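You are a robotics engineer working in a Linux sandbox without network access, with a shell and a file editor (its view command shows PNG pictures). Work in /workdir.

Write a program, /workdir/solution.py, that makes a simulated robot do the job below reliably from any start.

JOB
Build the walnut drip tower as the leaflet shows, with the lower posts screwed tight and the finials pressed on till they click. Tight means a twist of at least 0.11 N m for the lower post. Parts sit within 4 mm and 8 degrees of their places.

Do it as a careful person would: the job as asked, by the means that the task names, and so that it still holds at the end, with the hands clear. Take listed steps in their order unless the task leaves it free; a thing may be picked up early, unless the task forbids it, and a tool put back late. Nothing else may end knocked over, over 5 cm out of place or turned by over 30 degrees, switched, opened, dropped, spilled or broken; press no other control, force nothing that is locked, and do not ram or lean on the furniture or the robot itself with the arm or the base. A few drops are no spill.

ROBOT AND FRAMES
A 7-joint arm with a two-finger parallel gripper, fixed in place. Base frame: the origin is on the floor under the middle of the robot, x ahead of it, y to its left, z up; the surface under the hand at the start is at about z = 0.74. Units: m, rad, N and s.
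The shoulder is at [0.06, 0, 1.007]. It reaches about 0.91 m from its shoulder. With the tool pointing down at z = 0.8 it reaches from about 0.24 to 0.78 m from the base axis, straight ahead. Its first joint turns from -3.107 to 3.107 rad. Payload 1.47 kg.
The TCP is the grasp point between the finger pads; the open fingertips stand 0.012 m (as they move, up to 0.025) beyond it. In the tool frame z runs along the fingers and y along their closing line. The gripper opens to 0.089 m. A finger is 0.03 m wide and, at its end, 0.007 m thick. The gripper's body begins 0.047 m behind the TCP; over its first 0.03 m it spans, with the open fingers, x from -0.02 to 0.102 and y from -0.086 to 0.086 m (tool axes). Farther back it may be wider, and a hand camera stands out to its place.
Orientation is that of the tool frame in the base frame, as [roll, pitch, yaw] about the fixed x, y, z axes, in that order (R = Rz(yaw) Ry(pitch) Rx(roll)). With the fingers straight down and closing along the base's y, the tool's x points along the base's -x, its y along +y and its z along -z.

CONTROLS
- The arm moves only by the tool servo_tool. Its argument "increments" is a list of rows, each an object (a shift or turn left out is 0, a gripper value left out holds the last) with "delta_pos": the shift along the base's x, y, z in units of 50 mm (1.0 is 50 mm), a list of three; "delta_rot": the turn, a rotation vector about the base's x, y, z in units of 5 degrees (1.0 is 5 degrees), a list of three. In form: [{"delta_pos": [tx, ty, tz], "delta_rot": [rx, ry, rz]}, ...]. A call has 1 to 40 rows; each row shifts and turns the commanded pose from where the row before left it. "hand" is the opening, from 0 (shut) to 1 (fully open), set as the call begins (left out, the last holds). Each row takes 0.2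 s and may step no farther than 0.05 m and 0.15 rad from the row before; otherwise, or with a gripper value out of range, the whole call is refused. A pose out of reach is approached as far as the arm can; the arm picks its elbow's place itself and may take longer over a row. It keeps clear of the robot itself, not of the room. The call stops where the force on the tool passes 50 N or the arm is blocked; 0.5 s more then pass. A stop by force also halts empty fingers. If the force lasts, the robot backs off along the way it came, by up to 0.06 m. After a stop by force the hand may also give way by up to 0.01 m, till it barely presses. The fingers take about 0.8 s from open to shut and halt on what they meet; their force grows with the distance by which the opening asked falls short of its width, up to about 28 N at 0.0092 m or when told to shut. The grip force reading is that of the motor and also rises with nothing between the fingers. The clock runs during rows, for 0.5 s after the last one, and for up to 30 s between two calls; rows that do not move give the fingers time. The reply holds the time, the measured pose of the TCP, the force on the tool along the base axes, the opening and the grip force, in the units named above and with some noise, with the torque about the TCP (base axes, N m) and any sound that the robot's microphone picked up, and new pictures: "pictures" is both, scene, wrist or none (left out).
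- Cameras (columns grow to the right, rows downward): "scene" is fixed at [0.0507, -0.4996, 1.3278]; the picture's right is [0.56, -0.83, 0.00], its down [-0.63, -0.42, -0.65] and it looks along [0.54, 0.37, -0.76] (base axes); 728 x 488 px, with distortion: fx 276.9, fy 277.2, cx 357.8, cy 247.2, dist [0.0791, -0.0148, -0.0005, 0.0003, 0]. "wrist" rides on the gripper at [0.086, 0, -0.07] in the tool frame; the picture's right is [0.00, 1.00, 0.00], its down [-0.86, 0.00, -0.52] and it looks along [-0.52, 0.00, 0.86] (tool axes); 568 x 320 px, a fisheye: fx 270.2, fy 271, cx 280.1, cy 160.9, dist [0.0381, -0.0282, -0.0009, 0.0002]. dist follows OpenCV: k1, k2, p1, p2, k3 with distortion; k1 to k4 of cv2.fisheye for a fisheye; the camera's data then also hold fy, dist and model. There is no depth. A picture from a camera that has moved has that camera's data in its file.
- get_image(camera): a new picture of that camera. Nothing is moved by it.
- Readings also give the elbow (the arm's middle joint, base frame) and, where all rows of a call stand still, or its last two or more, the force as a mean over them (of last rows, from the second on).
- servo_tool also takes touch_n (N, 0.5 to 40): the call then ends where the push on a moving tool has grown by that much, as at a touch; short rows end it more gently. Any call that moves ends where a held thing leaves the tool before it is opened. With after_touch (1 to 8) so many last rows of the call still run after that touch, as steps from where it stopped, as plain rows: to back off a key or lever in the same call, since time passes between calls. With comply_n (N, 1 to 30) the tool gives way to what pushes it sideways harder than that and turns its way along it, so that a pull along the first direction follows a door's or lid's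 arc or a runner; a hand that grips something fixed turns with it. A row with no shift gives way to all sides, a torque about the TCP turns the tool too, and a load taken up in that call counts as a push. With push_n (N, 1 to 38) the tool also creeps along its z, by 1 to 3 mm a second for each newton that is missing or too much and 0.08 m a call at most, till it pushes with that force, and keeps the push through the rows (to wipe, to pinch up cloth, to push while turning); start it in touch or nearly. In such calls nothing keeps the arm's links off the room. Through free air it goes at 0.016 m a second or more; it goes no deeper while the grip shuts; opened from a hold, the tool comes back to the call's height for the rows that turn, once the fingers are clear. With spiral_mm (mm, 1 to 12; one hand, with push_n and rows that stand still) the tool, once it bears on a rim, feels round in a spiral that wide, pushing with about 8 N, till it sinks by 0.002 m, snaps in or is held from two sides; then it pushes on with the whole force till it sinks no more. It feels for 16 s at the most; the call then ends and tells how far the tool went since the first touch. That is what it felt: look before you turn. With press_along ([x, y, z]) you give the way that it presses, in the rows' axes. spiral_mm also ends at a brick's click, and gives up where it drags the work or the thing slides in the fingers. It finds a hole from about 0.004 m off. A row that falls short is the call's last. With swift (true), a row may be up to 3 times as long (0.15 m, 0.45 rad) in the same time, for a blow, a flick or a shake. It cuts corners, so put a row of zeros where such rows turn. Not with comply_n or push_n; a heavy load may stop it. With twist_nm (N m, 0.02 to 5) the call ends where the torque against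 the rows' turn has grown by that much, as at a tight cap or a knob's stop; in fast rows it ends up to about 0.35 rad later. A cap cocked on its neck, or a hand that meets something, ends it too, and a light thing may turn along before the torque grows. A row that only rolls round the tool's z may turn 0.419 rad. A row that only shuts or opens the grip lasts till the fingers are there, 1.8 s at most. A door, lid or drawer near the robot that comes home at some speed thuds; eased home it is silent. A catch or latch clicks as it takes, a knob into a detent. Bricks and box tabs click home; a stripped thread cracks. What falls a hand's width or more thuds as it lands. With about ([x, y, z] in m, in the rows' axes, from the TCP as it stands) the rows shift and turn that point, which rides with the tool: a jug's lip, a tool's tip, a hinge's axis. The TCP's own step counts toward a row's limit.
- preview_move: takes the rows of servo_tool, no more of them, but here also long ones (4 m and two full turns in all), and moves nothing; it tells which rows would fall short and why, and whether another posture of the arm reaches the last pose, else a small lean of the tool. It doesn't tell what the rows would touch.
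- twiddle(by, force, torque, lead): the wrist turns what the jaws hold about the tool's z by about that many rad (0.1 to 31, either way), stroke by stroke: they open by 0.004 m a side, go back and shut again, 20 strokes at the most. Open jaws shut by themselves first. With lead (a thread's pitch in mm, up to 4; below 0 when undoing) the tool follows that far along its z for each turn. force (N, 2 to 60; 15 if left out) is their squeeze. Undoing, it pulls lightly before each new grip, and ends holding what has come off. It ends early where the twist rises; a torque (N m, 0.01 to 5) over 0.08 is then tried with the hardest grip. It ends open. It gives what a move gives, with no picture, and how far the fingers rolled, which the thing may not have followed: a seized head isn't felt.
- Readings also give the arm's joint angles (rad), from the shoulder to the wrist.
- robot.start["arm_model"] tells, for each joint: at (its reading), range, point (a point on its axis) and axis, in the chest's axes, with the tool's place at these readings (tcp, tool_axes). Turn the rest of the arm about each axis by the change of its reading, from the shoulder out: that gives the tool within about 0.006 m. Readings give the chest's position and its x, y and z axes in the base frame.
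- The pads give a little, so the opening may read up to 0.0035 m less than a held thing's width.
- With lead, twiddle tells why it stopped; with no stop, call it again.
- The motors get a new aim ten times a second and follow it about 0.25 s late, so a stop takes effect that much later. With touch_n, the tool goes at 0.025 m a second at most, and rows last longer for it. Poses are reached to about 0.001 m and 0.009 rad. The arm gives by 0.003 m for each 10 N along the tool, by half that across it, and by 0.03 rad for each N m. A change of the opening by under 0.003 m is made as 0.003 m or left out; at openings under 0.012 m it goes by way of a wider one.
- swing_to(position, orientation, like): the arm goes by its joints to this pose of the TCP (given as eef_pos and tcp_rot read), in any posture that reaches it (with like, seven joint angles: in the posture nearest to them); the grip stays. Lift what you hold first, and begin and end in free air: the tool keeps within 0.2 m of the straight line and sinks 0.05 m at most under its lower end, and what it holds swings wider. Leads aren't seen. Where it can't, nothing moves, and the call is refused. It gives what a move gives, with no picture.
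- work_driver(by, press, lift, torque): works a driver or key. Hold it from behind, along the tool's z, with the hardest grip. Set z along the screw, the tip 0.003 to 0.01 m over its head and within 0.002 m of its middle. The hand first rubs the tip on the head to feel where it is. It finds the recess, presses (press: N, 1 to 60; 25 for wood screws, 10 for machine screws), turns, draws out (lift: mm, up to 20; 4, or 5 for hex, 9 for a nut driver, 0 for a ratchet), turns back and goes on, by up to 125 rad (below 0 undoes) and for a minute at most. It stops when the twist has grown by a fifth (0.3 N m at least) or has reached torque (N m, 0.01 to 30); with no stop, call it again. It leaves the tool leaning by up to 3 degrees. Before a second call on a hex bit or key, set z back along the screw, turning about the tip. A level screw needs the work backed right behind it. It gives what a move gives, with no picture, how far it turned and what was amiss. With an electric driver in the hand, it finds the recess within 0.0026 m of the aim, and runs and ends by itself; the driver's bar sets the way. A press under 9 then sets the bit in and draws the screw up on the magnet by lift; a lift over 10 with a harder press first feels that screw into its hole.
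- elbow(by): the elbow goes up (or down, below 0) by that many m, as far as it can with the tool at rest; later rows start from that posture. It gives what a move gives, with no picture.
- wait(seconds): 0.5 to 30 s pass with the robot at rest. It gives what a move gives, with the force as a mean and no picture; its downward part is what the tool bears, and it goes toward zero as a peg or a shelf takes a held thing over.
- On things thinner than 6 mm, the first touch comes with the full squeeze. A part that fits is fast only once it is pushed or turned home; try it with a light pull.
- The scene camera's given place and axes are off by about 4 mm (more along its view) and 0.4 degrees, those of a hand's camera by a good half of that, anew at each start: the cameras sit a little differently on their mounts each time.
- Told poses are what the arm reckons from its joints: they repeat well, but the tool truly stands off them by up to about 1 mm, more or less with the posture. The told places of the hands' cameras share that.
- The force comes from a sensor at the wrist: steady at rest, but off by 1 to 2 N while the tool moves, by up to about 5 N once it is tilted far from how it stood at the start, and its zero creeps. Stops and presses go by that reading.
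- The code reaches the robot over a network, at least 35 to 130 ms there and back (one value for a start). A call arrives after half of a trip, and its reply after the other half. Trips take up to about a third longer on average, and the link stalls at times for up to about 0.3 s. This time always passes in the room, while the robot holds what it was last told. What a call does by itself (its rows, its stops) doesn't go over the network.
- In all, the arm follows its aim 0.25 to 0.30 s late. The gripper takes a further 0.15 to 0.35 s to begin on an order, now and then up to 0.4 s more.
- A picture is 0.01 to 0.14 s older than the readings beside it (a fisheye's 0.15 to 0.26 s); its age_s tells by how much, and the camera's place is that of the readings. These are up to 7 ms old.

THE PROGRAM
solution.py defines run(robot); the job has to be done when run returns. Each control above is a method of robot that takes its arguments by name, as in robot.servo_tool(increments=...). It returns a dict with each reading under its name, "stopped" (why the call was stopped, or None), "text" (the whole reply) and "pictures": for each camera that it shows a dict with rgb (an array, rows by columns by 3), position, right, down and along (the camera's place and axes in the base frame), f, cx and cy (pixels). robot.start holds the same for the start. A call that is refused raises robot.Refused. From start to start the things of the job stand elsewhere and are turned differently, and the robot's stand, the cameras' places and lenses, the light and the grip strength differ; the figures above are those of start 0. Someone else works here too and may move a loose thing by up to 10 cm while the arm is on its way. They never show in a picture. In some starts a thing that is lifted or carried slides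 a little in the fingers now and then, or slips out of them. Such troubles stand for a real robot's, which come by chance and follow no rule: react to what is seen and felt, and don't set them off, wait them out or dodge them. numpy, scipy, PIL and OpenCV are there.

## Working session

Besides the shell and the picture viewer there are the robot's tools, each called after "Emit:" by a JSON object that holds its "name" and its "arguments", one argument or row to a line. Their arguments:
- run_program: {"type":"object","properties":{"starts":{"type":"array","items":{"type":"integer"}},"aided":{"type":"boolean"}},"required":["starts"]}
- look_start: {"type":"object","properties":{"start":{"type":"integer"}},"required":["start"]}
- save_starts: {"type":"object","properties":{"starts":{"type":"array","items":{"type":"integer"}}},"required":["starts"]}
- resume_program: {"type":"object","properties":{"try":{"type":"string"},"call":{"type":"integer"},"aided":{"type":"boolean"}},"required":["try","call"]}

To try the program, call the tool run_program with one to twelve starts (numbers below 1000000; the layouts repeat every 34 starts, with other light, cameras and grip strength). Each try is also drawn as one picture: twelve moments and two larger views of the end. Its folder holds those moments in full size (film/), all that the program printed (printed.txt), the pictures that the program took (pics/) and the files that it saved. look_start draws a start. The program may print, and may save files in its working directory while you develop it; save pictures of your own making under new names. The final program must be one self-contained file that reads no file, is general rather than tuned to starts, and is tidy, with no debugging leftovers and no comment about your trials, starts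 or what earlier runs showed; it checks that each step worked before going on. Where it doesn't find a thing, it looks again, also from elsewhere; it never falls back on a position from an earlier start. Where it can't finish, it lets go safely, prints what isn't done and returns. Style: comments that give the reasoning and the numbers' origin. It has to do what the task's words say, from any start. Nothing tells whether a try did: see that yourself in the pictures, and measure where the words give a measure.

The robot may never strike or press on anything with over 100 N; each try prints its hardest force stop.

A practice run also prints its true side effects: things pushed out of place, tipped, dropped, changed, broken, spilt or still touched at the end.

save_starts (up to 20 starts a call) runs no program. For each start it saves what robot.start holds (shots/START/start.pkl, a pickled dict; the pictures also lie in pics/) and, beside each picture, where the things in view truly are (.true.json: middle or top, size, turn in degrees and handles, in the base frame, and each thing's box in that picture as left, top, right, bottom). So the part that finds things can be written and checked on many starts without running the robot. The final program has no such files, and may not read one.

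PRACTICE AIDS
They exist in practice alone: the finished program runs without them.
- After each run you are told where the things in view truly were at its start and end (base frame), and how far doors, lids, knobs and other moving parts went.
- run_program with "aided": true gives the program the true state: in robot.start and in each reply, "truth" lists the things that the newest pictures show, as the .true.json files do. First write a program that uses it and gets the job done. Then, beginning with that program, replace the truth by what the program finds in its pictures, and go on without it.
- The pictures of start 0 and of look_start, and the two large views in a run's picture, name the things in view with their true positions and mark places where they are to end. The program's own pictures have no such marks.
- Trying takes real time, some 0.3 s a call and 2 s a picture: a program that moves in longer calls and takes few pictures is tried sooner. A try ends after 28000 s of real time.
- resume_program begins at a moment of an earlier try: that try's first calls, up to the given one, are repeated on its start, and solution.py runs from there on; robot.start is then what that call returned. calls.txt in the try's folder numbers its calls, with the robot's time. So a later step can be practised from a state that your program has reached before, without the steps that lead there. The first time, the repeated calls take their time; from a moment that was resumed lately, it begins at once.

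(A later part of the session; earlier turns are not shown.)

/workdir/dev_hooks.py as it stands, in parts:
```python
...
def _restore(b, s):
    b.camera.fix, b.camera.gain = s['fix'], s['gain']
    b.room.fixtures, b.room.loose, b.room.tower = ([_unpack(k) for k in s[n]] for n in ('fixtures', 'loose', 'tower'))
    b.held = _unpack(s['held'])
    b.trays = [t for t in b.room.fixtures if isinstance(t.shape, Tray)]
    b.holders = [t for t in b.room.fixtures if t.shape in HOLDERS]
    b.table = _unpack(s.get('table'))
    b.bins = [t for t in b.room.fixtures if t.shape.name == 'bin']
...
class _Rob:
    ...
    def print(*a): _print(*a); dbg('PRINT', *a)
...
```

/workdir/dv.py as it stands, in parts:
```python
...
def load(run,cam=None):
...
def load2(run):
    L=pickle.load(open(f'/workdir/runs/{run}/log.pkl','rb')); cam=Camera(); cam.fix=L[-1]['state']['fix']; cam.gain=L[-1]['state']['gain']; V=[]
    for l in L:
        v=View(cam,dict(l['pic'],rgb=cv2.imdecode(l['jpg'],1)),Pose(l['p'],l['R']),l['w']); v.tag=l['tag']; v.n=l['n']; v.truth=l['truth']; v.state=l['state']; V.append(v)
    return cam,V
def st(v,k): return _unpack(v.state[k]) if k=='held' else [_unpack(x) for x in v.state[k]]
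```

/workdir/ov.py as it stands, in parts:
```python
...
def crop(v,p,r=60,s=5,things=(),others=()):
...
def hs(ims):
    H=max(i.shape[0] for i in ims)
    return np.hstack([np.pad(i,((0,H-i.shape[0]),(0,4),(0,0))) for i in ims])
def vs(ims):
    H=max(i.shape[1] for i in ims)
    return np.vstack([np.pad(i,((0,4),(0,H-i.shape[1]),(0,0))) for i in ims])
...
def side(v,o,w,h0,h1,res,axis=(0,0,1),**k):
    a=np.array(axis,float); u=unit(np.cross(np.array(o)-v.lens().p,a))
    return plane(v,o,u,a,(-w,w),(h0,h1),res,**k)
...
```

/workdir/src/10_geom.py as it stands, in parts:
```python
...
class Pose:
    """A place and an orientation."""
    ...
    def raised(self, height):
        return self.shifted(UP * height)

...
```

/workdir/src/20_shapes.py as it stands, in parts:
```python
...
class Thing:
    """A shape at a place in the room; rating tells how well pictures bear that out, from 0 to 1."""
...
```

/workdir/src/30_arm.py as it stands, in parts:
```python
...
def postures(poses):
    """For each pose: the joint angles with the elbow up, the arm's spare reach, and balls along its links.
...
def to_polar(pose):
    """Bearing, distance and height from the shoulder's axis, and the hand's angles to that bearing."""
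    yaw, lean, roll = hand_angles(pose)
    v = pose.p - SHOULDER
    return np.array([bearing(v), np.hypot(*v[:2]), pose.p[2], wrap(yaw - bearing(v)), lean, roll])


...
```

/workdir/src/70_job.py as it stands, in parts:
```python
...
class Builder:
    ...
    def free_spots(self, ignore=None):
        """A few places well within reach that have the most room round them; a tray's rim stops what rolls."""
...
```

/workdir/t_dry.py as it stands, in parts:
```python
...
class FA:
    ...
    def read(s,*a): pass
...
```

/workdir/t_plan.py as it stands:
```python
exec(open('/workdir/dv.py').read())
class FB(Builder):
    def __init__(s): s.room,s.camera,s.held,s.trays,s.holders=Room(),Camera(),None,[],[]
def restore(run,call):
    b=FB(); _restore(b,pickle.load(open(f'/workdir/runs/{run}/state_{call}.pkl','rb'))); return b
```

View /workdir/runs/018_start11/film.png

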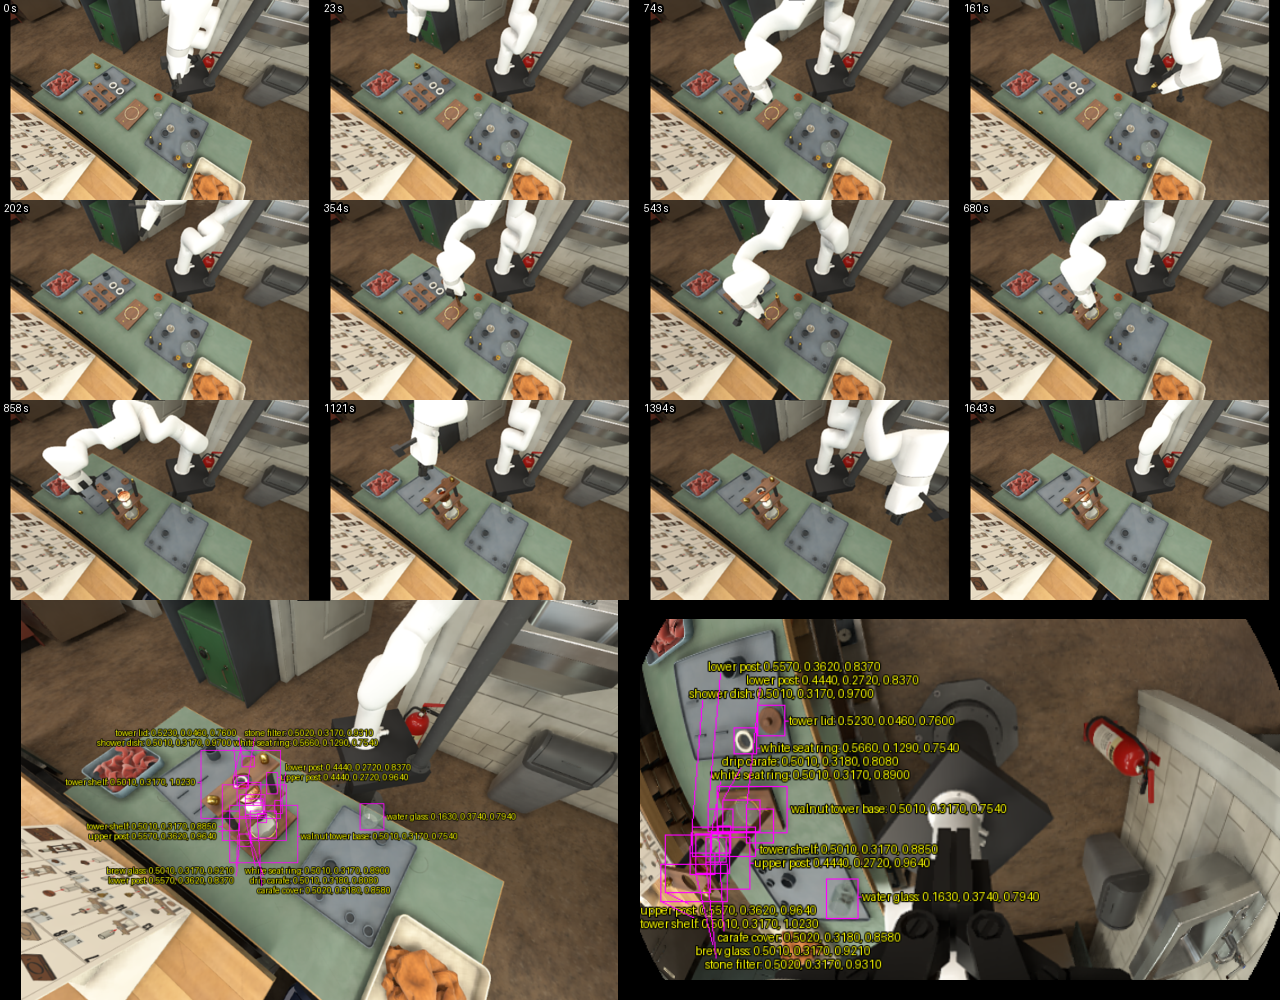

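```bash
cd /workdir && cat > /tmp/a.py <<'E'
exec(open('/workdir/ov.py').read())
s=pickle.load(open('shots/0/start.pkl','rb'))
print(s['arm_model'])
cam,V=load2('018_start11')
for v in V:
    if 26<=v.n<=37:
        a=postures([v.hand]); print(v.n,v.tag,v.hand.p,to_polar(v.hand),a.angles[0],a.spare)
exec(open('/workdir/t_plan.py').read())
v=[v for v in V if v.n==31][0]
b=FB(); _restore(b,v.state); b.random=np.random.default_rng(0)
print(b.free_spots())
E
python3 /tmp/a.py; sed -n 30,38p runs/018_start11/calls.txt
```

```text
{'at': [1.01124, -0.61296, -0.4126, 2.37941, -0.23876, 1.34059, -2.41868], 'range': [[-3.05433, 3.05433], [-2.02458, 2.05949], [-3.05433, 3.05433], [-0.05236, 3.15905], [-3.05433, 3.05433], [-1.65806, 3.10669], [-3.05433, 3.05433]], 'point': [[0.06, 0.0, 0.0], [0.06, 0.0, 0.0], [-0.0295, -0.1429, 0.2397], [0.0092, -0.1207, 0.2673], [0.2843, 0.0975, 0.2626], [0.2843, 0.0975, 0.2626], [0.3413, 0.1479, 0.1657]], 'axis': [[0.0, 0.0, 1.0], [-0.8475, 0.5308, 0.0], [-0.3054, -0.4876, 0.8179], [-0.6023, 0.7642, 0.2307], [0.7302, 0.6442, -0.2277], [-0.6615, 0.7499, 0.0004], [0.0001, 0.0006, -1.0]], 'slides': [False, False, False, False, False, False, False], 'tcp': [0.3413, 0.1479, 0.0159], 'tool_axes': [[-1.0, 0.0001, -0.0001], [0.0001, 1.0, 0.0006], [0.0001, 0.0006, -1.0]]}
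31 take<put_aside<<genexpr><clear_way [ 0.75 -0.19  0.83] [-0.27  0.72  0.83 -1.18  1.07  0.02] [-0.01  1.01  0.    1.18 -1.22  1.18  2.1 ] [0.05]
33 set_down<put_aside<<genexpr><clear_way [0.02 0.32 0.94] [ 1.7   0.32  0.94  0.93 -0.69  0.  ] [ 1.99 -0.01  0.    2.18 -0.39  1.56 -0.51] [0.24]
36 let_go<set_down<put_aside<<genexpr> [0.02 0.32 0.94] [ 1.7   0.32  0.94  0.92 -0.69  0.  ] [ 1.99 -0.01  0.    2.19 -0.39  1.56 -0.51] [0.24]
37 set_down<put_aside<<genexpr><clear_way [0.02 0.32 0.98] [ 1.7   0.32  0.98  0.92 -0.69  0.  ] [ 2.   -0.05  0.    2.12 -0.38  1.66 -0.54] [0.22]
[array([-0.  ,  0.55,  0.74]), array([0.03, 0.62, 0.74]), array([-0.06,  0.61,  0.74])]
30 148.9 s servo_tool
31 151.1 s servo_tool
32 161.3 s servo_tool
33 162.9 s servo_tool
34 166.2 s servo_tool
35 167.4 s servo_tool
36 168.2 s servo_tool
37 170.3 s servo_tool
38 173.9 s servo_tool
```

```bash
cd /workdir && cat > solution.py <<'E'
def run(robot):
    print(robot.start['text']); print(robot.start['stopped'])
    for row in ([0,0.4,0],[0,0.4,-0.3],[-0.4,0,0],[0,0,-0.4]):
        print(row, robot.preview_move(increments=[{'delta_pos':row}]*3))
    print(robot.elbow(by=0.15)['text'])
E
```

```text
(no output)
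```

Emit:
{"name": "resume_program", "arguments": {
  "try": "018_start11",
  "call": 33,
  "aided": true
}}

```text
start 11: the program ran to its end; ended at 164 s after 5 calls; force stops 0; side effects: slowdrip valve is still touched; picture: runs/020_start11/film.png
truly, at the start (base frame, m): walnut tower base middle [0.501, 0.317, 0.754], turned 39.0 degrees; upper post middle [0.368, 0.559, 0.82], turned -45.0 degrees; tower shelf middle [0.736, 0.169, 0.758], turned -53.0 degrees; white seat ring middle [0.566, 0.129, 0.754], turned -53.0 degrees; upper post middle [0.407, 0.52, 0.82], turned -45.0 degrees; tower shelf middle [0.67, 0.12, 0.758], turned -53.0 degrees; white seat ring middle [0.611, 0.069, 0.754], turned -53.0 degrees; drip carafe middle [0.214, 0.596, 0.796], turned 110.0 degrees; carafe cover middle [0.142, 0.524, 0.753], turned -45.0 degrees; brew glass middle [0.34, 0.371, 0.787], turned -168.0 degrees; stone filter middle [0.278, 0.463, 0.775], turned 20.0 degrees; shower dish middle [0.308, 0.228, 0.748], turned 91.0 degrees; drip valve middle [0.728, -0.154, 0.764], turned -118.0 degrees; water glass middle [0.163, 0.374, 0.794], turned -4.0 degrees; tower lid middle [0.523, 0.046, 0.76], turned -93.0 degrees; lower post middle [0.259, 0.669, 0.824], turned -45.0 degrees
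truly, at the end (base frame, m): walnut tower base middle [0.501, 0.317, 0.754], turned 39.0 degrees; upper post middle [0.368, 0.559, 0.82], turned -45.0 degrees; tower shelf middle [0.736, 0.169, 0.758], turned -53.0 degrees; white seat ring middle [0.566, 0.129, 0.754], turned -53.0 degrees; upper post middle [0.407, 0.52, 0.82], turned -45.0 degrees; tower shelf middle [0.67, 0.12, 0.758], turned -53.0 degrees; white seat ring middle [0.611, 0.069, 0.754], turned -53.0 degrees; drip carafe middle [0.214, 0.596, 0.796], turned 110.0 degrees; carafe cover middle [0.142, 0.524, 0.753], turned -45.0 degrees; brew glass middle [0.34, 0.371, 0.787], turned -168.0 degrees; stone filter middle [0.278, 0.463, 0.775], turned 20.0 degrees; shower dish middle [0.308, 0.228, 0.748], turned 91.0 degrees; drip valve middle [0.031, 0.315, 0.926], turned 47.0 degrees; water glass middle [0.163, 0.374, 0.794], turned -4.0 degrees; tower lid middle [0.523, 0.046, 0.76], turned -93.0 degrees; lower post middle [0.259, 0.669, 0.824], turned -45.0 degrees
 -45.0, 'tilt': 0, 'foot_top_z': [0.746, 0.894]}, {'name': 'tower shelf', 'centre': [0.736, 0.169, 0.758], 'size': [0.184, 0.058, 0.01], 'yaw': -53.0, 'tilt': 0, 'foot_top_z': [0.753, 0.763]}, {'name': 'white seat ring', 'centre': [0.566, 0.129, 0.754], 'size': [0.054, 0.054, 0.016], 'yaw': -53.0, 'tilt': 0, 'foot_top_z': [0.746, 0.762]}, {'name': 'upper post', 'centre': [0.407, 0.52, 0.82], 'size': [0.02, 0.02, 0.148], 'yaw': -45.0, 'tilt': 0, 'foot_top_z': [0.746, 0.894]}, {'name': 'tower shelf', 'centre': [0.67, 0.12, 0.758], 'size': [0.184, 0.058, 0.01], 'yaw': -53.0, 'tilt': 0, 'foot_top_z': [0.753, 0.763]}, {'name': 'white seat ring', 'centre': [0.611, 0.069, 0.754], 'size': [0.054, 0.054, 0.016], 'yaw': -53.0, 'tilt': 0, 'foot_top_z':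 [0.746, 0.762]}, {'name': 'drip carafe', 'centre': [0.214, 0.596, 0.796], 'size': [0.081, 0.081, 0.1], 'yaw': 110.0, 'tilt': 0, 'foot_top_z': [0.746, 0.846]}, {'name': 'carafe cover', 'centre': [0.142, 0.524, 0.753], 'size': [0.054, 0.054, 0.015], 'yaw': -45.0, 'tilt': 0, 'foot_top_z': [0.746, 0.761]}, {'name': 'brew glass', 'centre': [0.34, 0.371, 0.787], 'size': [0.056, 0.056, 0.094], 'yaw': -168.0, 'tilt': 0, 'foot_top_z': [0.74, 0.834]}, {'name': 'stone filter', 'centre': [0.278, 0.463, 0.775], 'size': [0.048, 0.048, 0.058], 'yaw': 20.0, 'tilt': 0, 'foot_top_z': [0.746, 0.804]}, {'name': 'shower dish', 'centre': [0.308, 0.228, 0.748], 'size': [0.059, 0.059, 0.016], 'yaw': 91.0, 'tilt': 0, 'foot_top_z': [0.74, 0.756]}, {'name': 'drip valve', 'centre': [0.03, 0.315, 0.926], 'size': [0.048, 0.048, 0.048], 'yaw': 47.0, 'tilt': 79, 'foot_top_z': [0.888, 0.964]}, {'name': 'water glass', 'centre': [0.163, 0.374, 0.794], 'size': [0.06, 0.06, 0.096], 'yaw': -4.0, 'tilt': 0, 'foot_top_z': [0.746, 0.842]}, {'name': 'tower lid', 'centre': [0.523, 0.046, 0.76], 'size': [0.061, 0.061, 0.028], 'yaw': -93.0, 'tilt': 0, 'foot_top_z': [0.746, 0.774]}, {'name': 'lower post', 'centre': [0.259, 0.669, 0.824], 'size': [0.02, 0.02, 0.157], 'yaw': -45.0, 'tilt': 0, 'foot_top_z': [0.746, 0.903]}], 'pictures': {}}
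time: 164.0
eef_pos: [0.0195, 0.3212, 0.9381]
tcp_rot: [-3.138, 0.695, 2.621]
wrist_force: [0.0, -0.1, -1.6]
ft_torque: [0.02, 0.0, 0.02]
gripper_width: 0.0356
grip_force: 28.3
joint angles: [2.344, -0.014, -0.356, 2.187, -0.389, 1.562, -0.506]
elbow: [0.041, 0.045, 1.3012]
out of reach, approached as far as the arm can: row 1
chest position: [0.0002, 0.0001, 1.0071]
chest axes: [[1.0, 0.0, 0.0], [0.0, 1.0, 0.0], [0.0, 0.0, 1.0]]
```

```bash
cd /workdir && sed 's/truth.*//' runs/020_start11/printed.txt | cut -c1-420 | head -40
```

```text
time: 162.9
eef_pos: [0.0197, 0.3216, 0.9386]
tcp_rot: [-3.138, 0.695, 2.621]
wrist_force: [0.1, -0.1, -1.6]
ft_torque: [0.01, 0.01, 0.01]
gripper_width: 0.0356
grip_force: 27.7
joint angles: [2.344, -0.012, -0.356, 2.185, -0.389, 1.564, -0.508]
elbow: [0.041, 0.045, 1.3012]
out of reach, approached as far as the arm can: row 5 (row 5: the arm would meet the robot's body; short by 0.03 m and 0.0 rad)
joints allow a turn about the tool's z of: [3.491, -2.443]
chest position: [0.0002, 0.0001, 1.0071]
chest axes: [[1.0, 0.0001, 0.0], [-0.0001, 1.0, 0.0], [0.0, 0.0, 1.0]]
None
[0, 0.4, 0] {'stopped': None, 'text': "would fall short: row 1, 2, 3 (row 1: the arm would meet the robot's body; short by 0.019 m and 0.0 rad; another posture of the arm reaches the last pose)", 'would fall short': "row 1, 2, 3 (row 1: the arm would meet the robot's body; short by 0.019 m and 0.0 rad; another posture of the arm reaches the last pose)", '
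[0, 0.4, -0.3] {'stopped': None, 'text': "would fall short: row 1, 2, 3 (row 1: the arm would meet the robot's body; short by 0.025 m and 0.0 rad; another posture of the arm reaches the last pose)", 'would fall short': "row 1, 2, 3 (row 1: the arm would meet the robot's body; short by 0.025 m and 0.0 rad; another posture of the arm reaches the last pose)", '
[-0.4, 0, 0] {'stopped': None, 'text': "would fall short: row 1, 2, 3 (row 1: the arm would meet the robot's body; short by 0.02 m and 0.0 rad; another posture of the arm reaches the last pose)", 'would fall short': "row 1, 2, 3 (row 1: the arm would meet the robot's body; short by 0.02 m and 0.0 rad; another posture of the arm reaches the last pose)", '
[0, 0, -0.4] {'stopped': None, 'text': "would fall short: row 1, 2, 3 (row 1: the arm would meet the robot's body; short by 0.019 m and 0.0 rad; another posture of the arm reaches the last pose)", 'would fall short': "row 1, 2, 3 (row 1: the arm would meet the robot's body; short by 0.019 m and 0.0 rad; another posture of the arm reaches the last pose)", '
time: 164.0
eef_pos: [0.0195, 0.3212, 0.9381]
tcp_rot: [-3.138, 0.695, 2.621]
wrist_force: [0.0, -0.1, -1.6]
ft_torque: [0.02, 0.0, 0.02]
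gripper_width: 0.0356
grip_force: 28.3
joint angles: [2.344, -0.014, -0.356, 2.187, -0.389, 1.562, -0.506]
elbow: [0.041, 0.045, 1.3012]
out of reach, approached as far as the arm can: row 1
chest position: [0.0002, 0.0001, 1.0071]
chest axes: [[1.0, 0.0, 0.0], [0.0, 1.0, 0.0], [0.0, 0.0, 1.0]]
```

View /workdir/runs/020_start11/film.png

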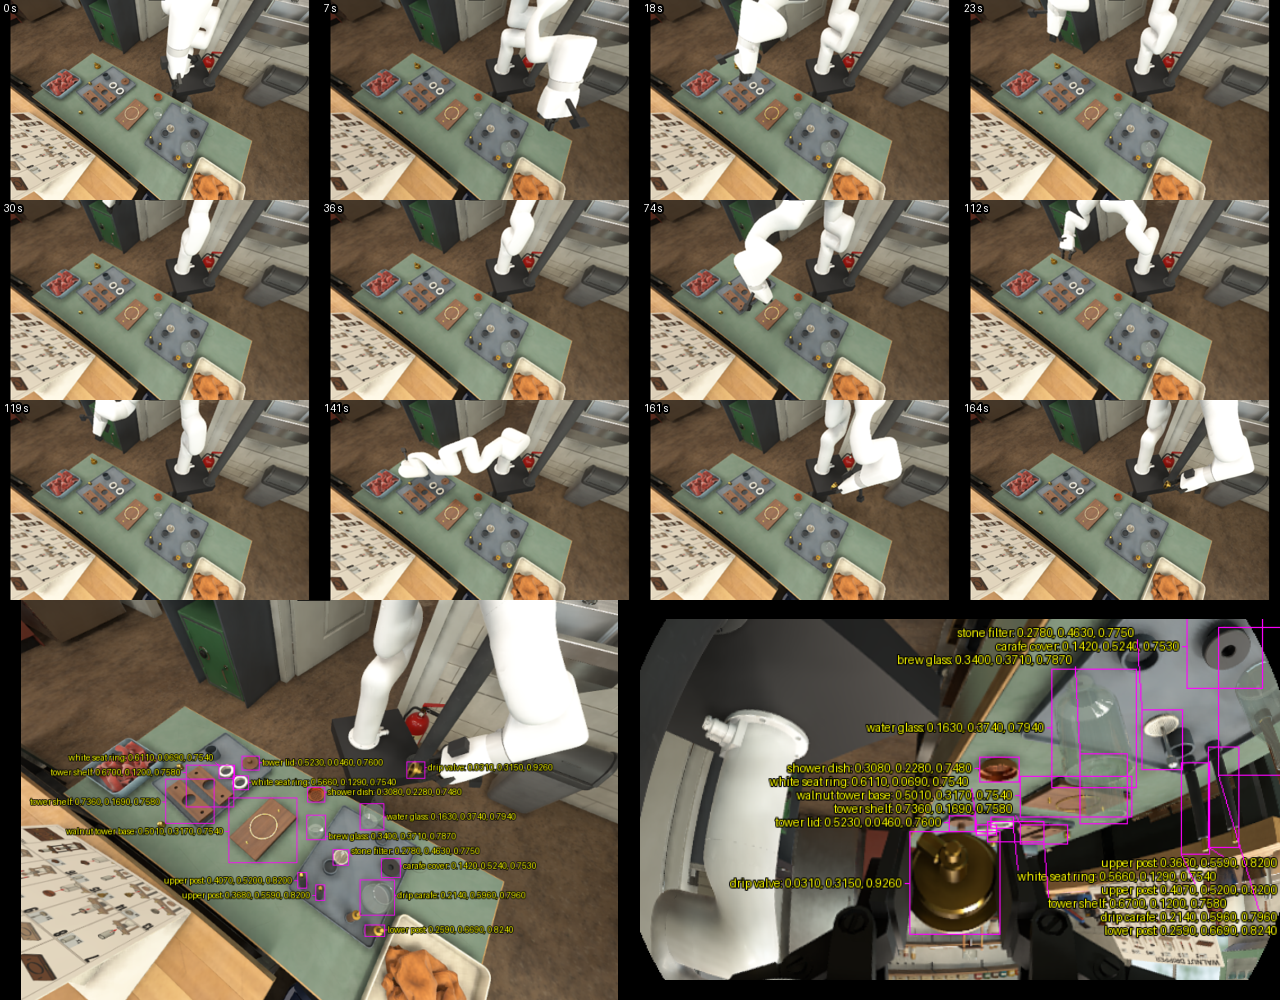

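```bash
cd /workdir && cat > /tmp/a.py <<'E'
import pickle,cv2,numpy as np
ims=[]
for n in range(34):
    s=pickle.load(open(f'shots/{n}/start.pkl','rb')); p=s['pictures']['scene']
    print(n,np.round(p['position'],2),end='; ')
    im=cv2.resize(p['rgb'][...,::-1],(364,244)); cv2.putText(im,str(n),(5,20),0,.7,(0,255,255),2); ims.append(im)
ims+= [ims[0]*0]*2
cv2.imwrite('v/a.png',np.vstack([np.hstack(ims[i:i+6]) for i in range(0,36,6)]))
E
python3 /tmp/a.py
```

```text
0 [ 0.05 -0.5   1.33]; 1 [0.05 0.65 1.49]; 2 [ 0.4  -0.5   1.49]; 3 [ 0.4  -0.5   1.49]; 4 [ 0.4  -0.65  1.49]; 5 [0.4  0.5  1.33]; 6 [0.05 0.5  1.33]; 7 [0.05 0.5  1.49]; 8 [0.4  0.5  1.49]; 9 [0.22 0.65 1.49]; 10 [ 0.4  -0.5   1.49]; 11 [0.4  0.65 1.49]; 12 [ 0.22 -0.65  1.33]; 13 [0.22 0.65 1.33]; 14 [0.4  0.5  1.49]; 15 [0.22 0.65 1.33]; 16 [ 0.22 -0.65  1.49]; 17 [ 0.4  -0.65  1.33]; 18 [ 0.4  -0.5   1.49]; 19 [ 0.22 -0.5   1.49]; 20 [0.22 0.5  1.33]; 21 [0.05 0.65 1.33]; 22 [0.05 0.5  1.33]; 23 [ 0.22 -0.65  1.33]; 24 [0.22 0.5  1.49]; 25 [0.22 0.5  1.33]; 26 [0.4  0.65 1.33]; 27 [0.05 0.65 1.33]; 28 [0.4  0.65 1.33]; 29 [0.22 0.5  1.33]; 30 [ 0.05 -0.5   1.49]; 31 [0.22 0.65 1.49]; 32 [ 0.4  -0.5   1.49]; 33 [0.4  0.5  1.33]; 
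```

View /workdir/v/a.png

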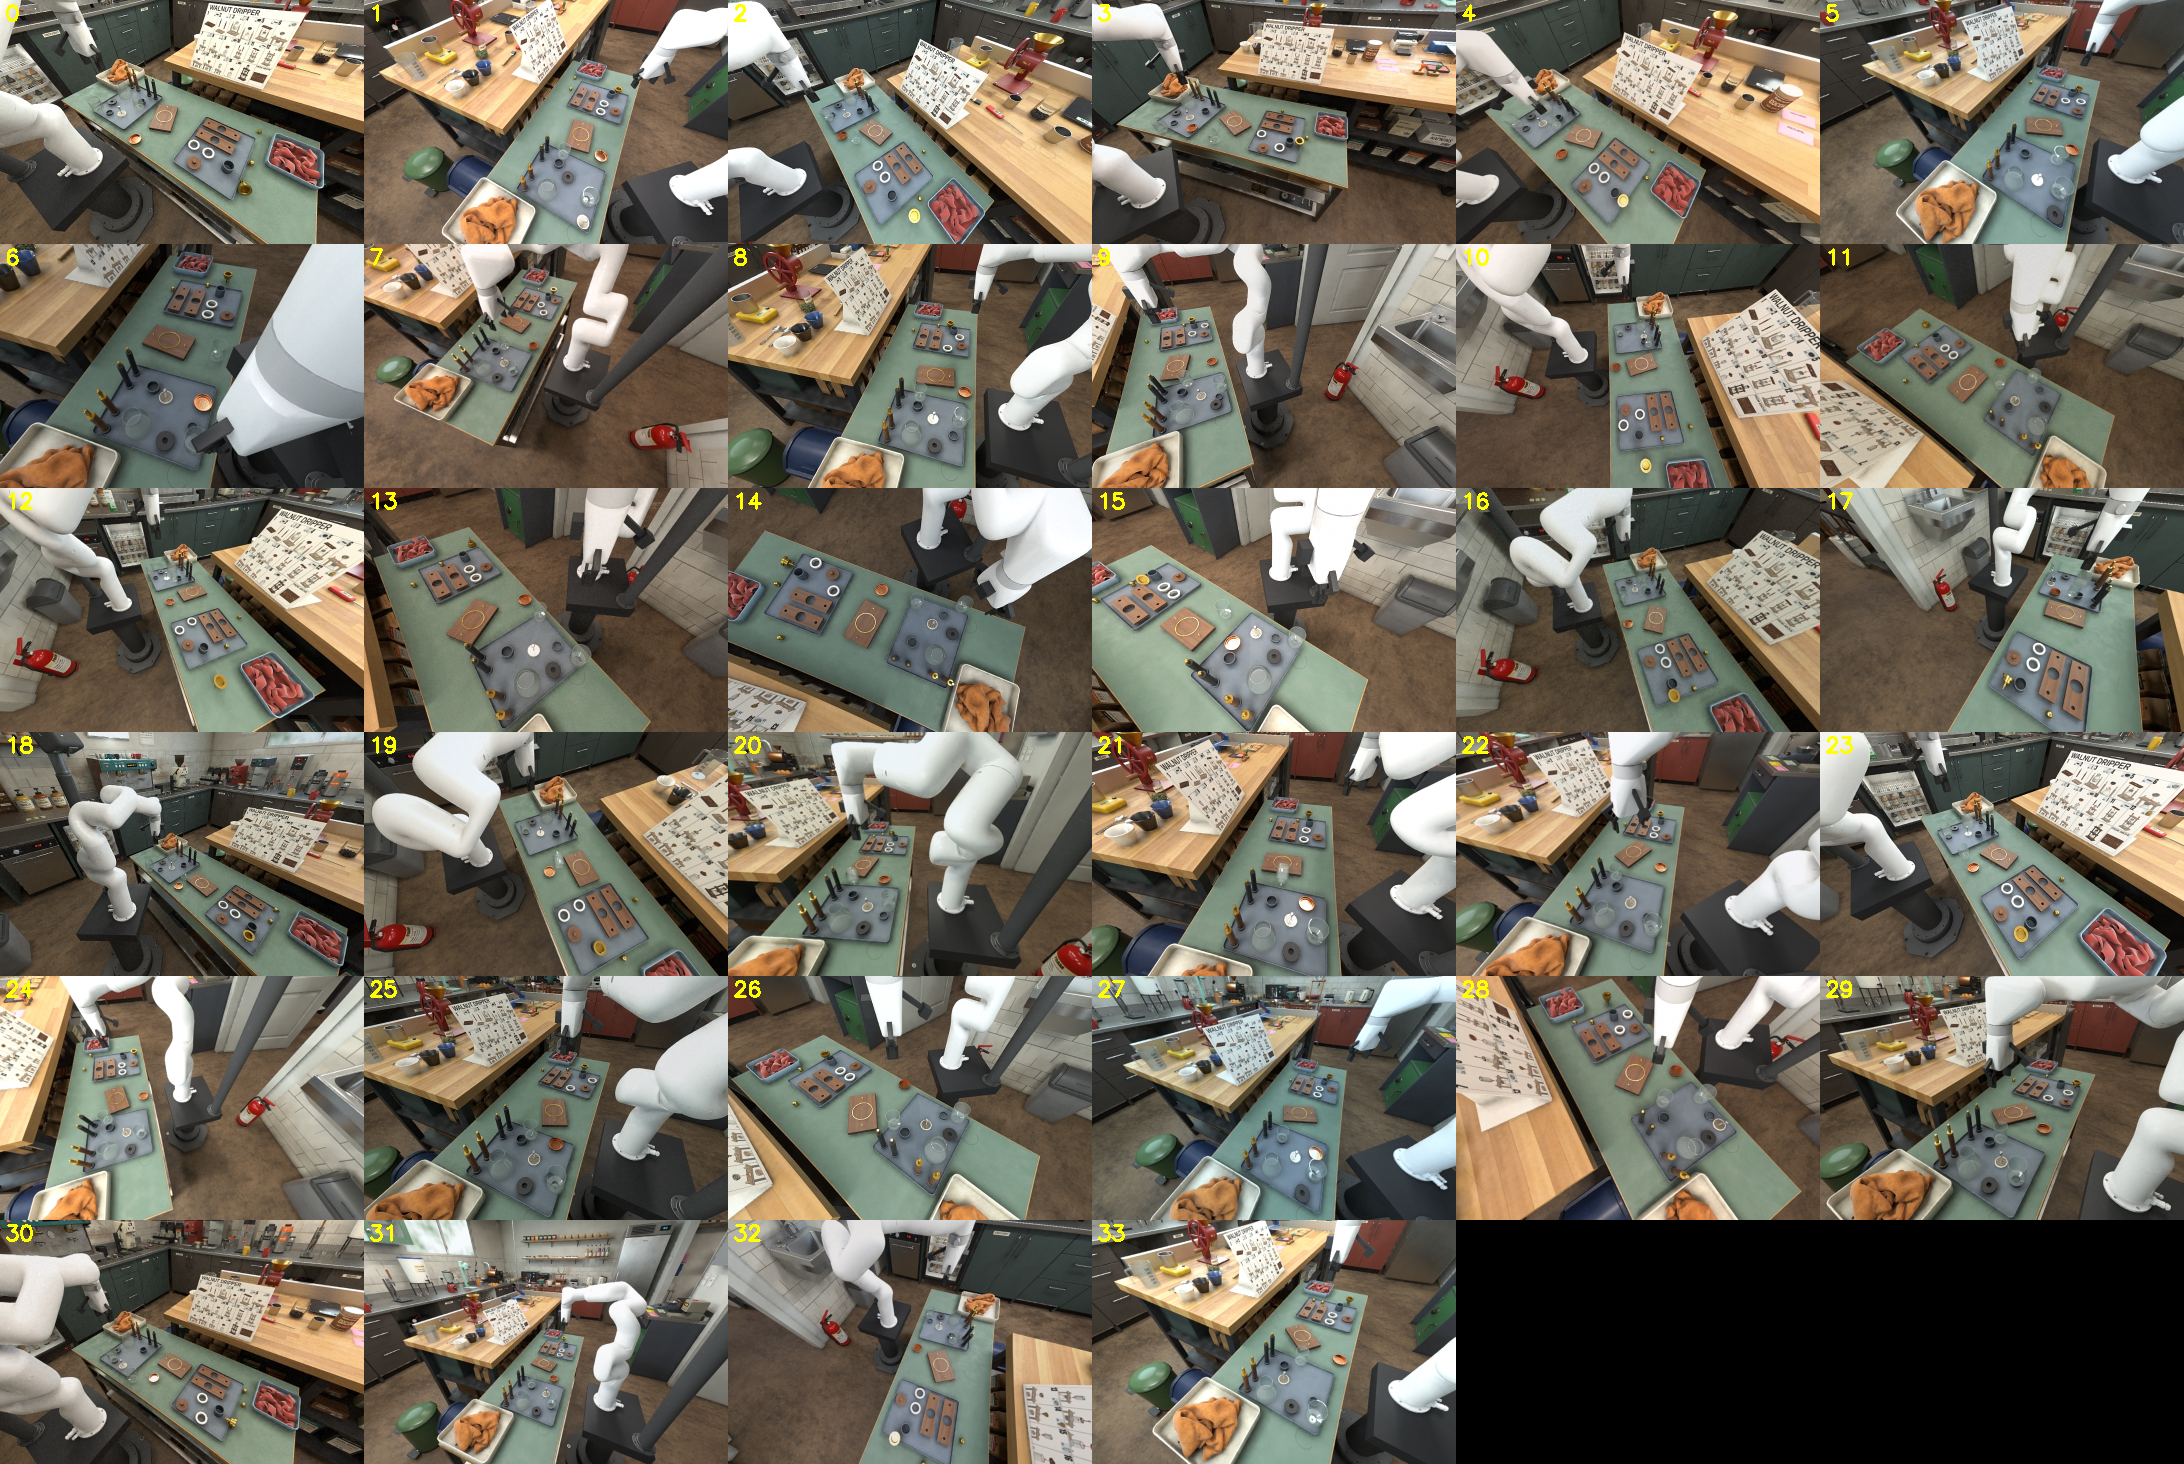

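```bash
cd /workdir && for s in 1 11 15 16 17 19 20 21 26 30; do awk -v s=$s '/ plan /{p=$4" "$5} /SLID/{print s, p, $0}' runs/018_start$s/trace.txt | cut -c1-170; done; cat > /tmp/a.py <<'E'
exec(open('/workdir/ov.py').read())
ims=[]
for run,ns in (('018_start11',(270,271,290,291,300)),('018_start30',(231,251,252)),('018_start26',(298,299))):
    cam,V=load2(run)
    for v in V:
        if v.n in ns:
            h=st(v,'held'); t=Thing(h.shape,v.hand@h.pose)
            ims.append(vs([crop(v,t.middle,45,4),crop(v,t.middle,45,4,[t])]))
cv2.imwrite('v/a.png',vs([hs(ims[:5]),hs(ims[5:])]))
E
python3 /tmp/a.py
```

```text
11 finial pick [290 949]   SLID [-2.7  0.5  2.1] [ 0.  -1.5 -0. ] support 0.52 w 0.0205 
11 finial pick [300 966]   SLID [-2.1 -0.2  0.6] [  0.  -11.2   0. ] support 0.41 w 0.0209 
15 finial pick [272 1054]   SLID [2.8 0.5 1.1] [ 0.  22.7 -0. ] support 0.44 w 0.0208 
15 finial pick [273 1056]   SLID [-5.  -0.7  1.1] [ -0.  -22.3   0. ] support 0.45 w 0.0208 
15 finial pick [274 1058]   SLID [ 1.  -0.4  1.7] [-0. 12.  0.] support 0.41 w 0.0208 
16 carafe pick [66 418]   SLID [-6.5  0.1 -0.4] [-0.2 -4.6 -0. ] support 0.64 w 0.0486 err [0.8 0.3 2. ] truetilt 4
17 lower post [28 134]   SLID [-0.3  0.6 -2.2] [-0.3  0.   0. ] support 0.74 w 0.0192 err [-1.3  0.5  2.3] truetilt 0
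17 shower dish [166 711]   SLID [ 0.1 -0.3 -1.8] [-0.  -0.3  0. ] support 0.65 w 0.0588 err [-0.4  0.2  2.2] truetilt 0
17 finial pick [462 1425]   SLID [-1.5 -0.2  2.1] [-0.   0.1  0. ] support 0.48 w 0.0208 
20 brew glass [26 126]   SLID [ 1.   0.7 -3.5] [-0.1 -0.4  0. ] support 0.54 w 0.0547 err [1.1 0.6 0.8] truetilt 1
20 drip valve [42 173]   SLID [1.4 0.1 2.1] [-0.  -3.5 -0. ] support 0.47 w 0.0469 err [-0.1 -0.1  1.5] truetilt 57
20 lower post [80 362]   SLID [-5.3  0.1  1.6] [ 0.1 -2.5  0. ] support 0.7 w 0.019 
21 finial pick [451 1375]   SLID [-2.1  0.   2.1] [-0.   0.8 -0. ] support 0.47 w 0.0209 
26 brew glass [144 616]   SLID [0.9 0.5 1.6] [ 0.1 -0.2  0. ] support 0.52 w 0.0547 err [1.7 0.2 1. ] truetilt 1
26 stone filter [161 652]   SLID [1.3 0.8 5. ] [-0.   0.1  0. ] support 0.68 w 0.0116 err [1.7 0.2 2.3] truetilt 0
26 shelf pick [255 868]   SLID [-0.6  0.8  6.1] [-0.   0.1  0.1] support 0.68 w 0.0581 err [1.2 0.8 1.1] truetilt 0
26 finial pick [298 961]   SLID [-1.7  0.6  1.2] [ 0.  -0.4 -0. ] support 0.43 w 0.0207 
30 finial pick [251 834]   SLID [ 0.1 -0.4 -2.1] [-0.  -2.7  0. ] support 0.51 w 0.0207 
30 finial pick [252 843]   SLID [ 0.4 -0.4  1.5] [0.  2.8 0. ] support 0.46 w 0.0207 
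30 drip valve [288 924]   SLID [-0.6 -0.3  2.7] [0.  2.2 0. ] support 0.69 w 0.0467 err [0.2 0.6 0.8] truetilt 84
30 lid pick [337 1040]   SLID [-1.8 -0.7  2.3] [-0.  -1.9  0. ] support 0.53 w 0.0179 err [-2.   0.9 -2.8] truetilt 0
```

View /workdir/v/a.png

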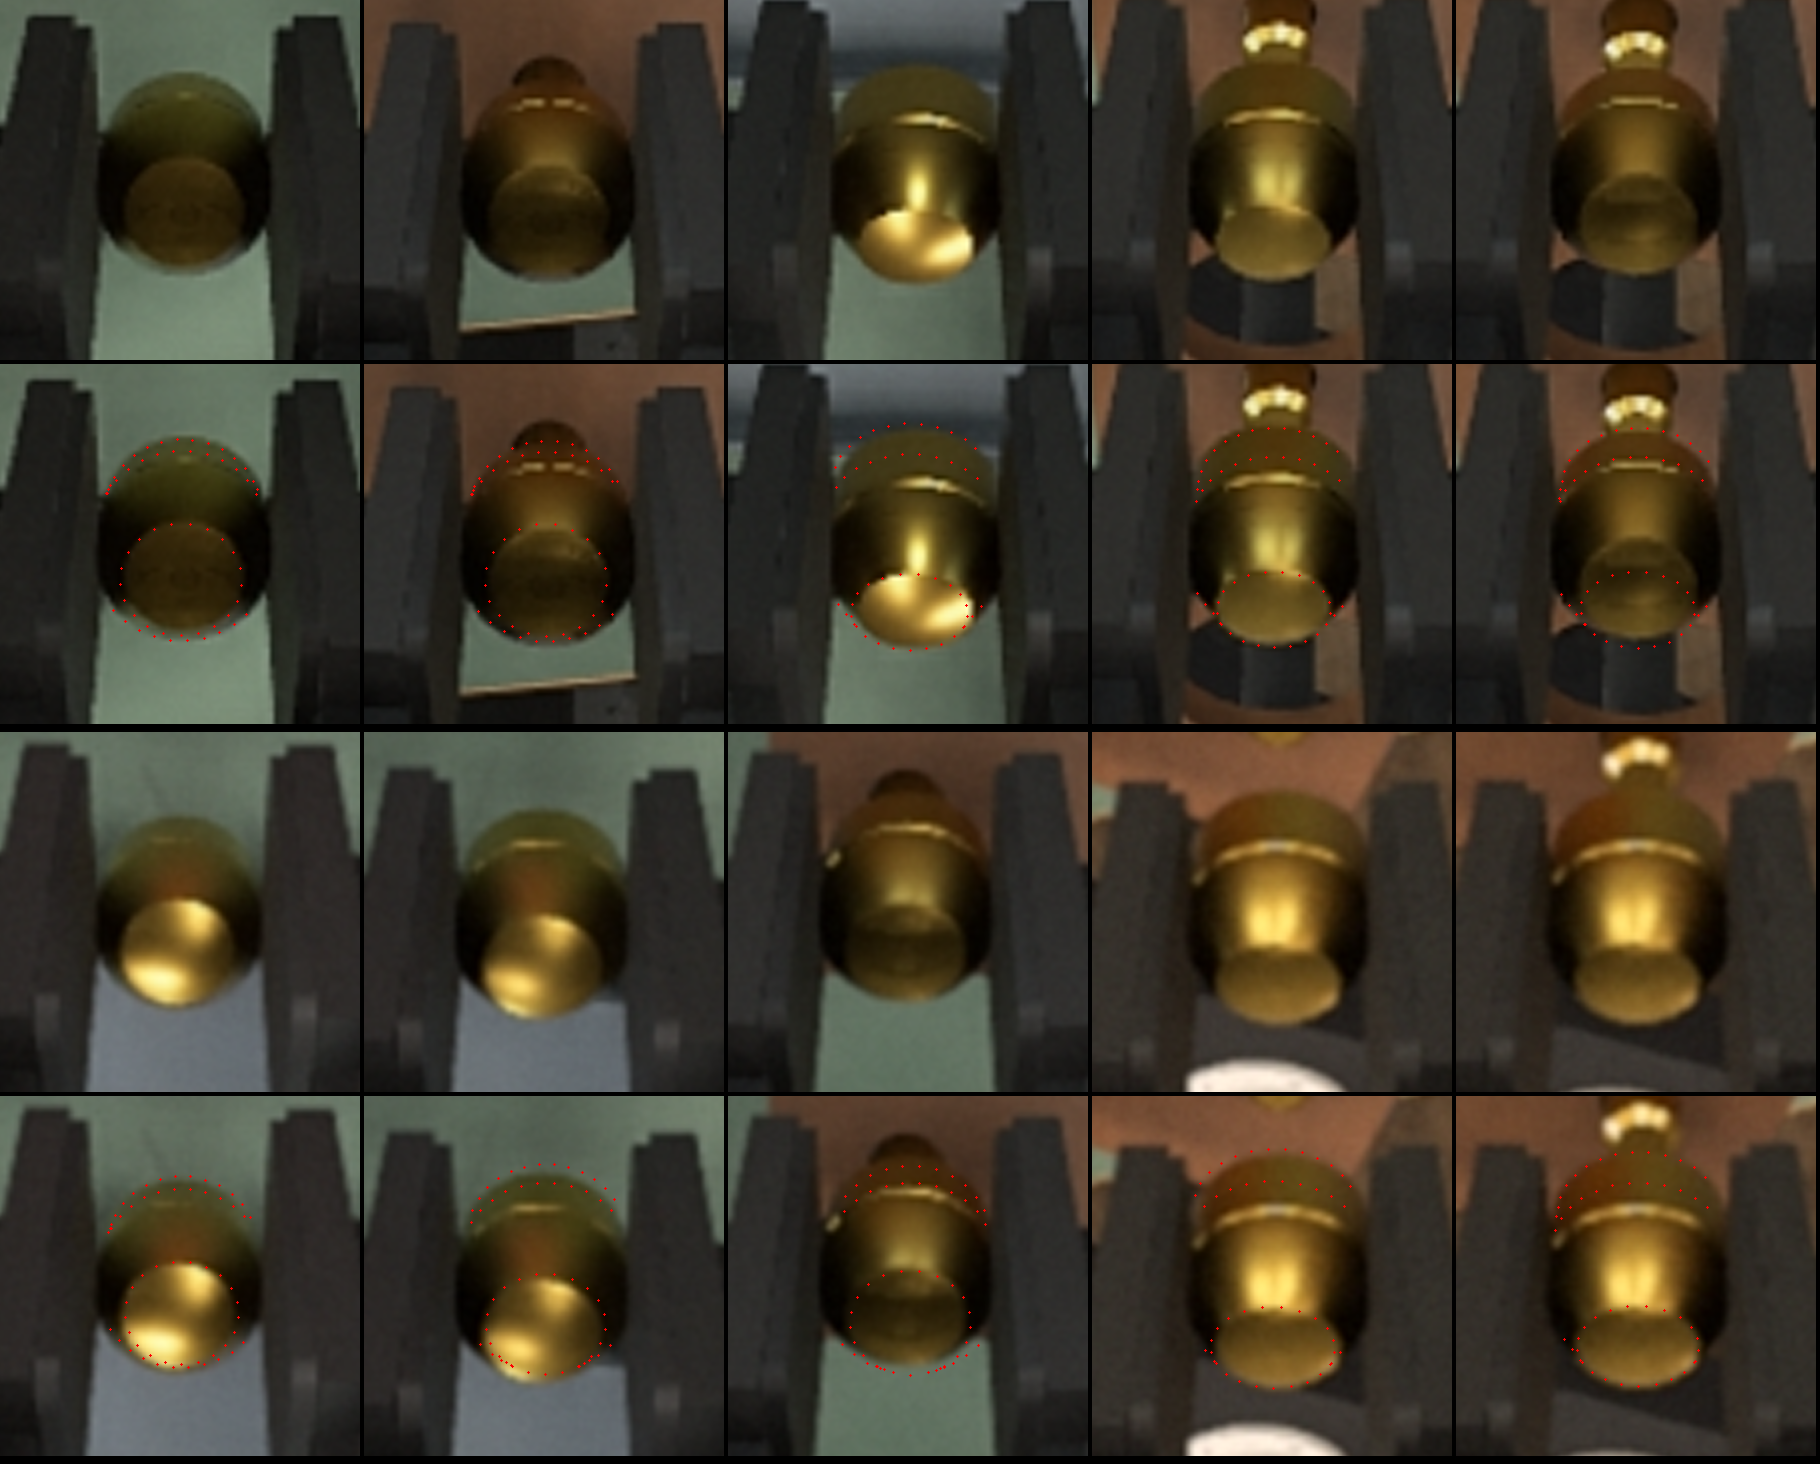

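```bash
cd /workdir && cat > /tmp/a.py <<'E'
exec(open('/workdir/ov.py').read())
sets=[]
for run in ['015_start13','015_start6']+['018_start%d'%s for s in (11,15,17,20,21,26,30)]:
    cam,V=load2(run)
    for i,v in enumerate(V):
        h=st(v,'held')
        if h and h.shape is FINIAL and v.tag.startswith('take'):
            p=(V[i].hand@h.pose).raised(-0.035)
            if p.p[2]<0.76:
                G=[w for w in V[max(i-2,0):i] if 'grip' in w.tag]
                for w in G+[v]: w.state=None if False else w.state
                sets.append((run,G,v,Pose([*p.p[:2],0.74 if p.p[2]<0.743 else 0.746]),h.pose))
print(len(sets))
ims=[]
for run,G,v,p,h in sets:
    (t,),s=fit([Thing(FINIAL,p)],G,[.001,.001,0,0,0,0.01])
    ims.append(hs([side(w,t.pose.p,0.016,-0.012,0.034,0.00016) for w in G[-1:]]+[side(v,(v.hand@h).p,0.016,-0.012,0.034,0.00016)]))
cv2.imwrite('v/a.png',vs([hs(ims[i:i+4]) for i in range(0,len(ims),4)]))
pickle.dump([(run,[(dict(w.picture),w.hand.p,w.hand.R,w.width,w.camera.fix,w.camera.gain) for w in G+[v]],p.p,h.p,h.R) for run,G,v,p,h in sets],open('/tmp/fin.pkl','wb'))
E
python3 /tmp/a.py
```

```text
15
```

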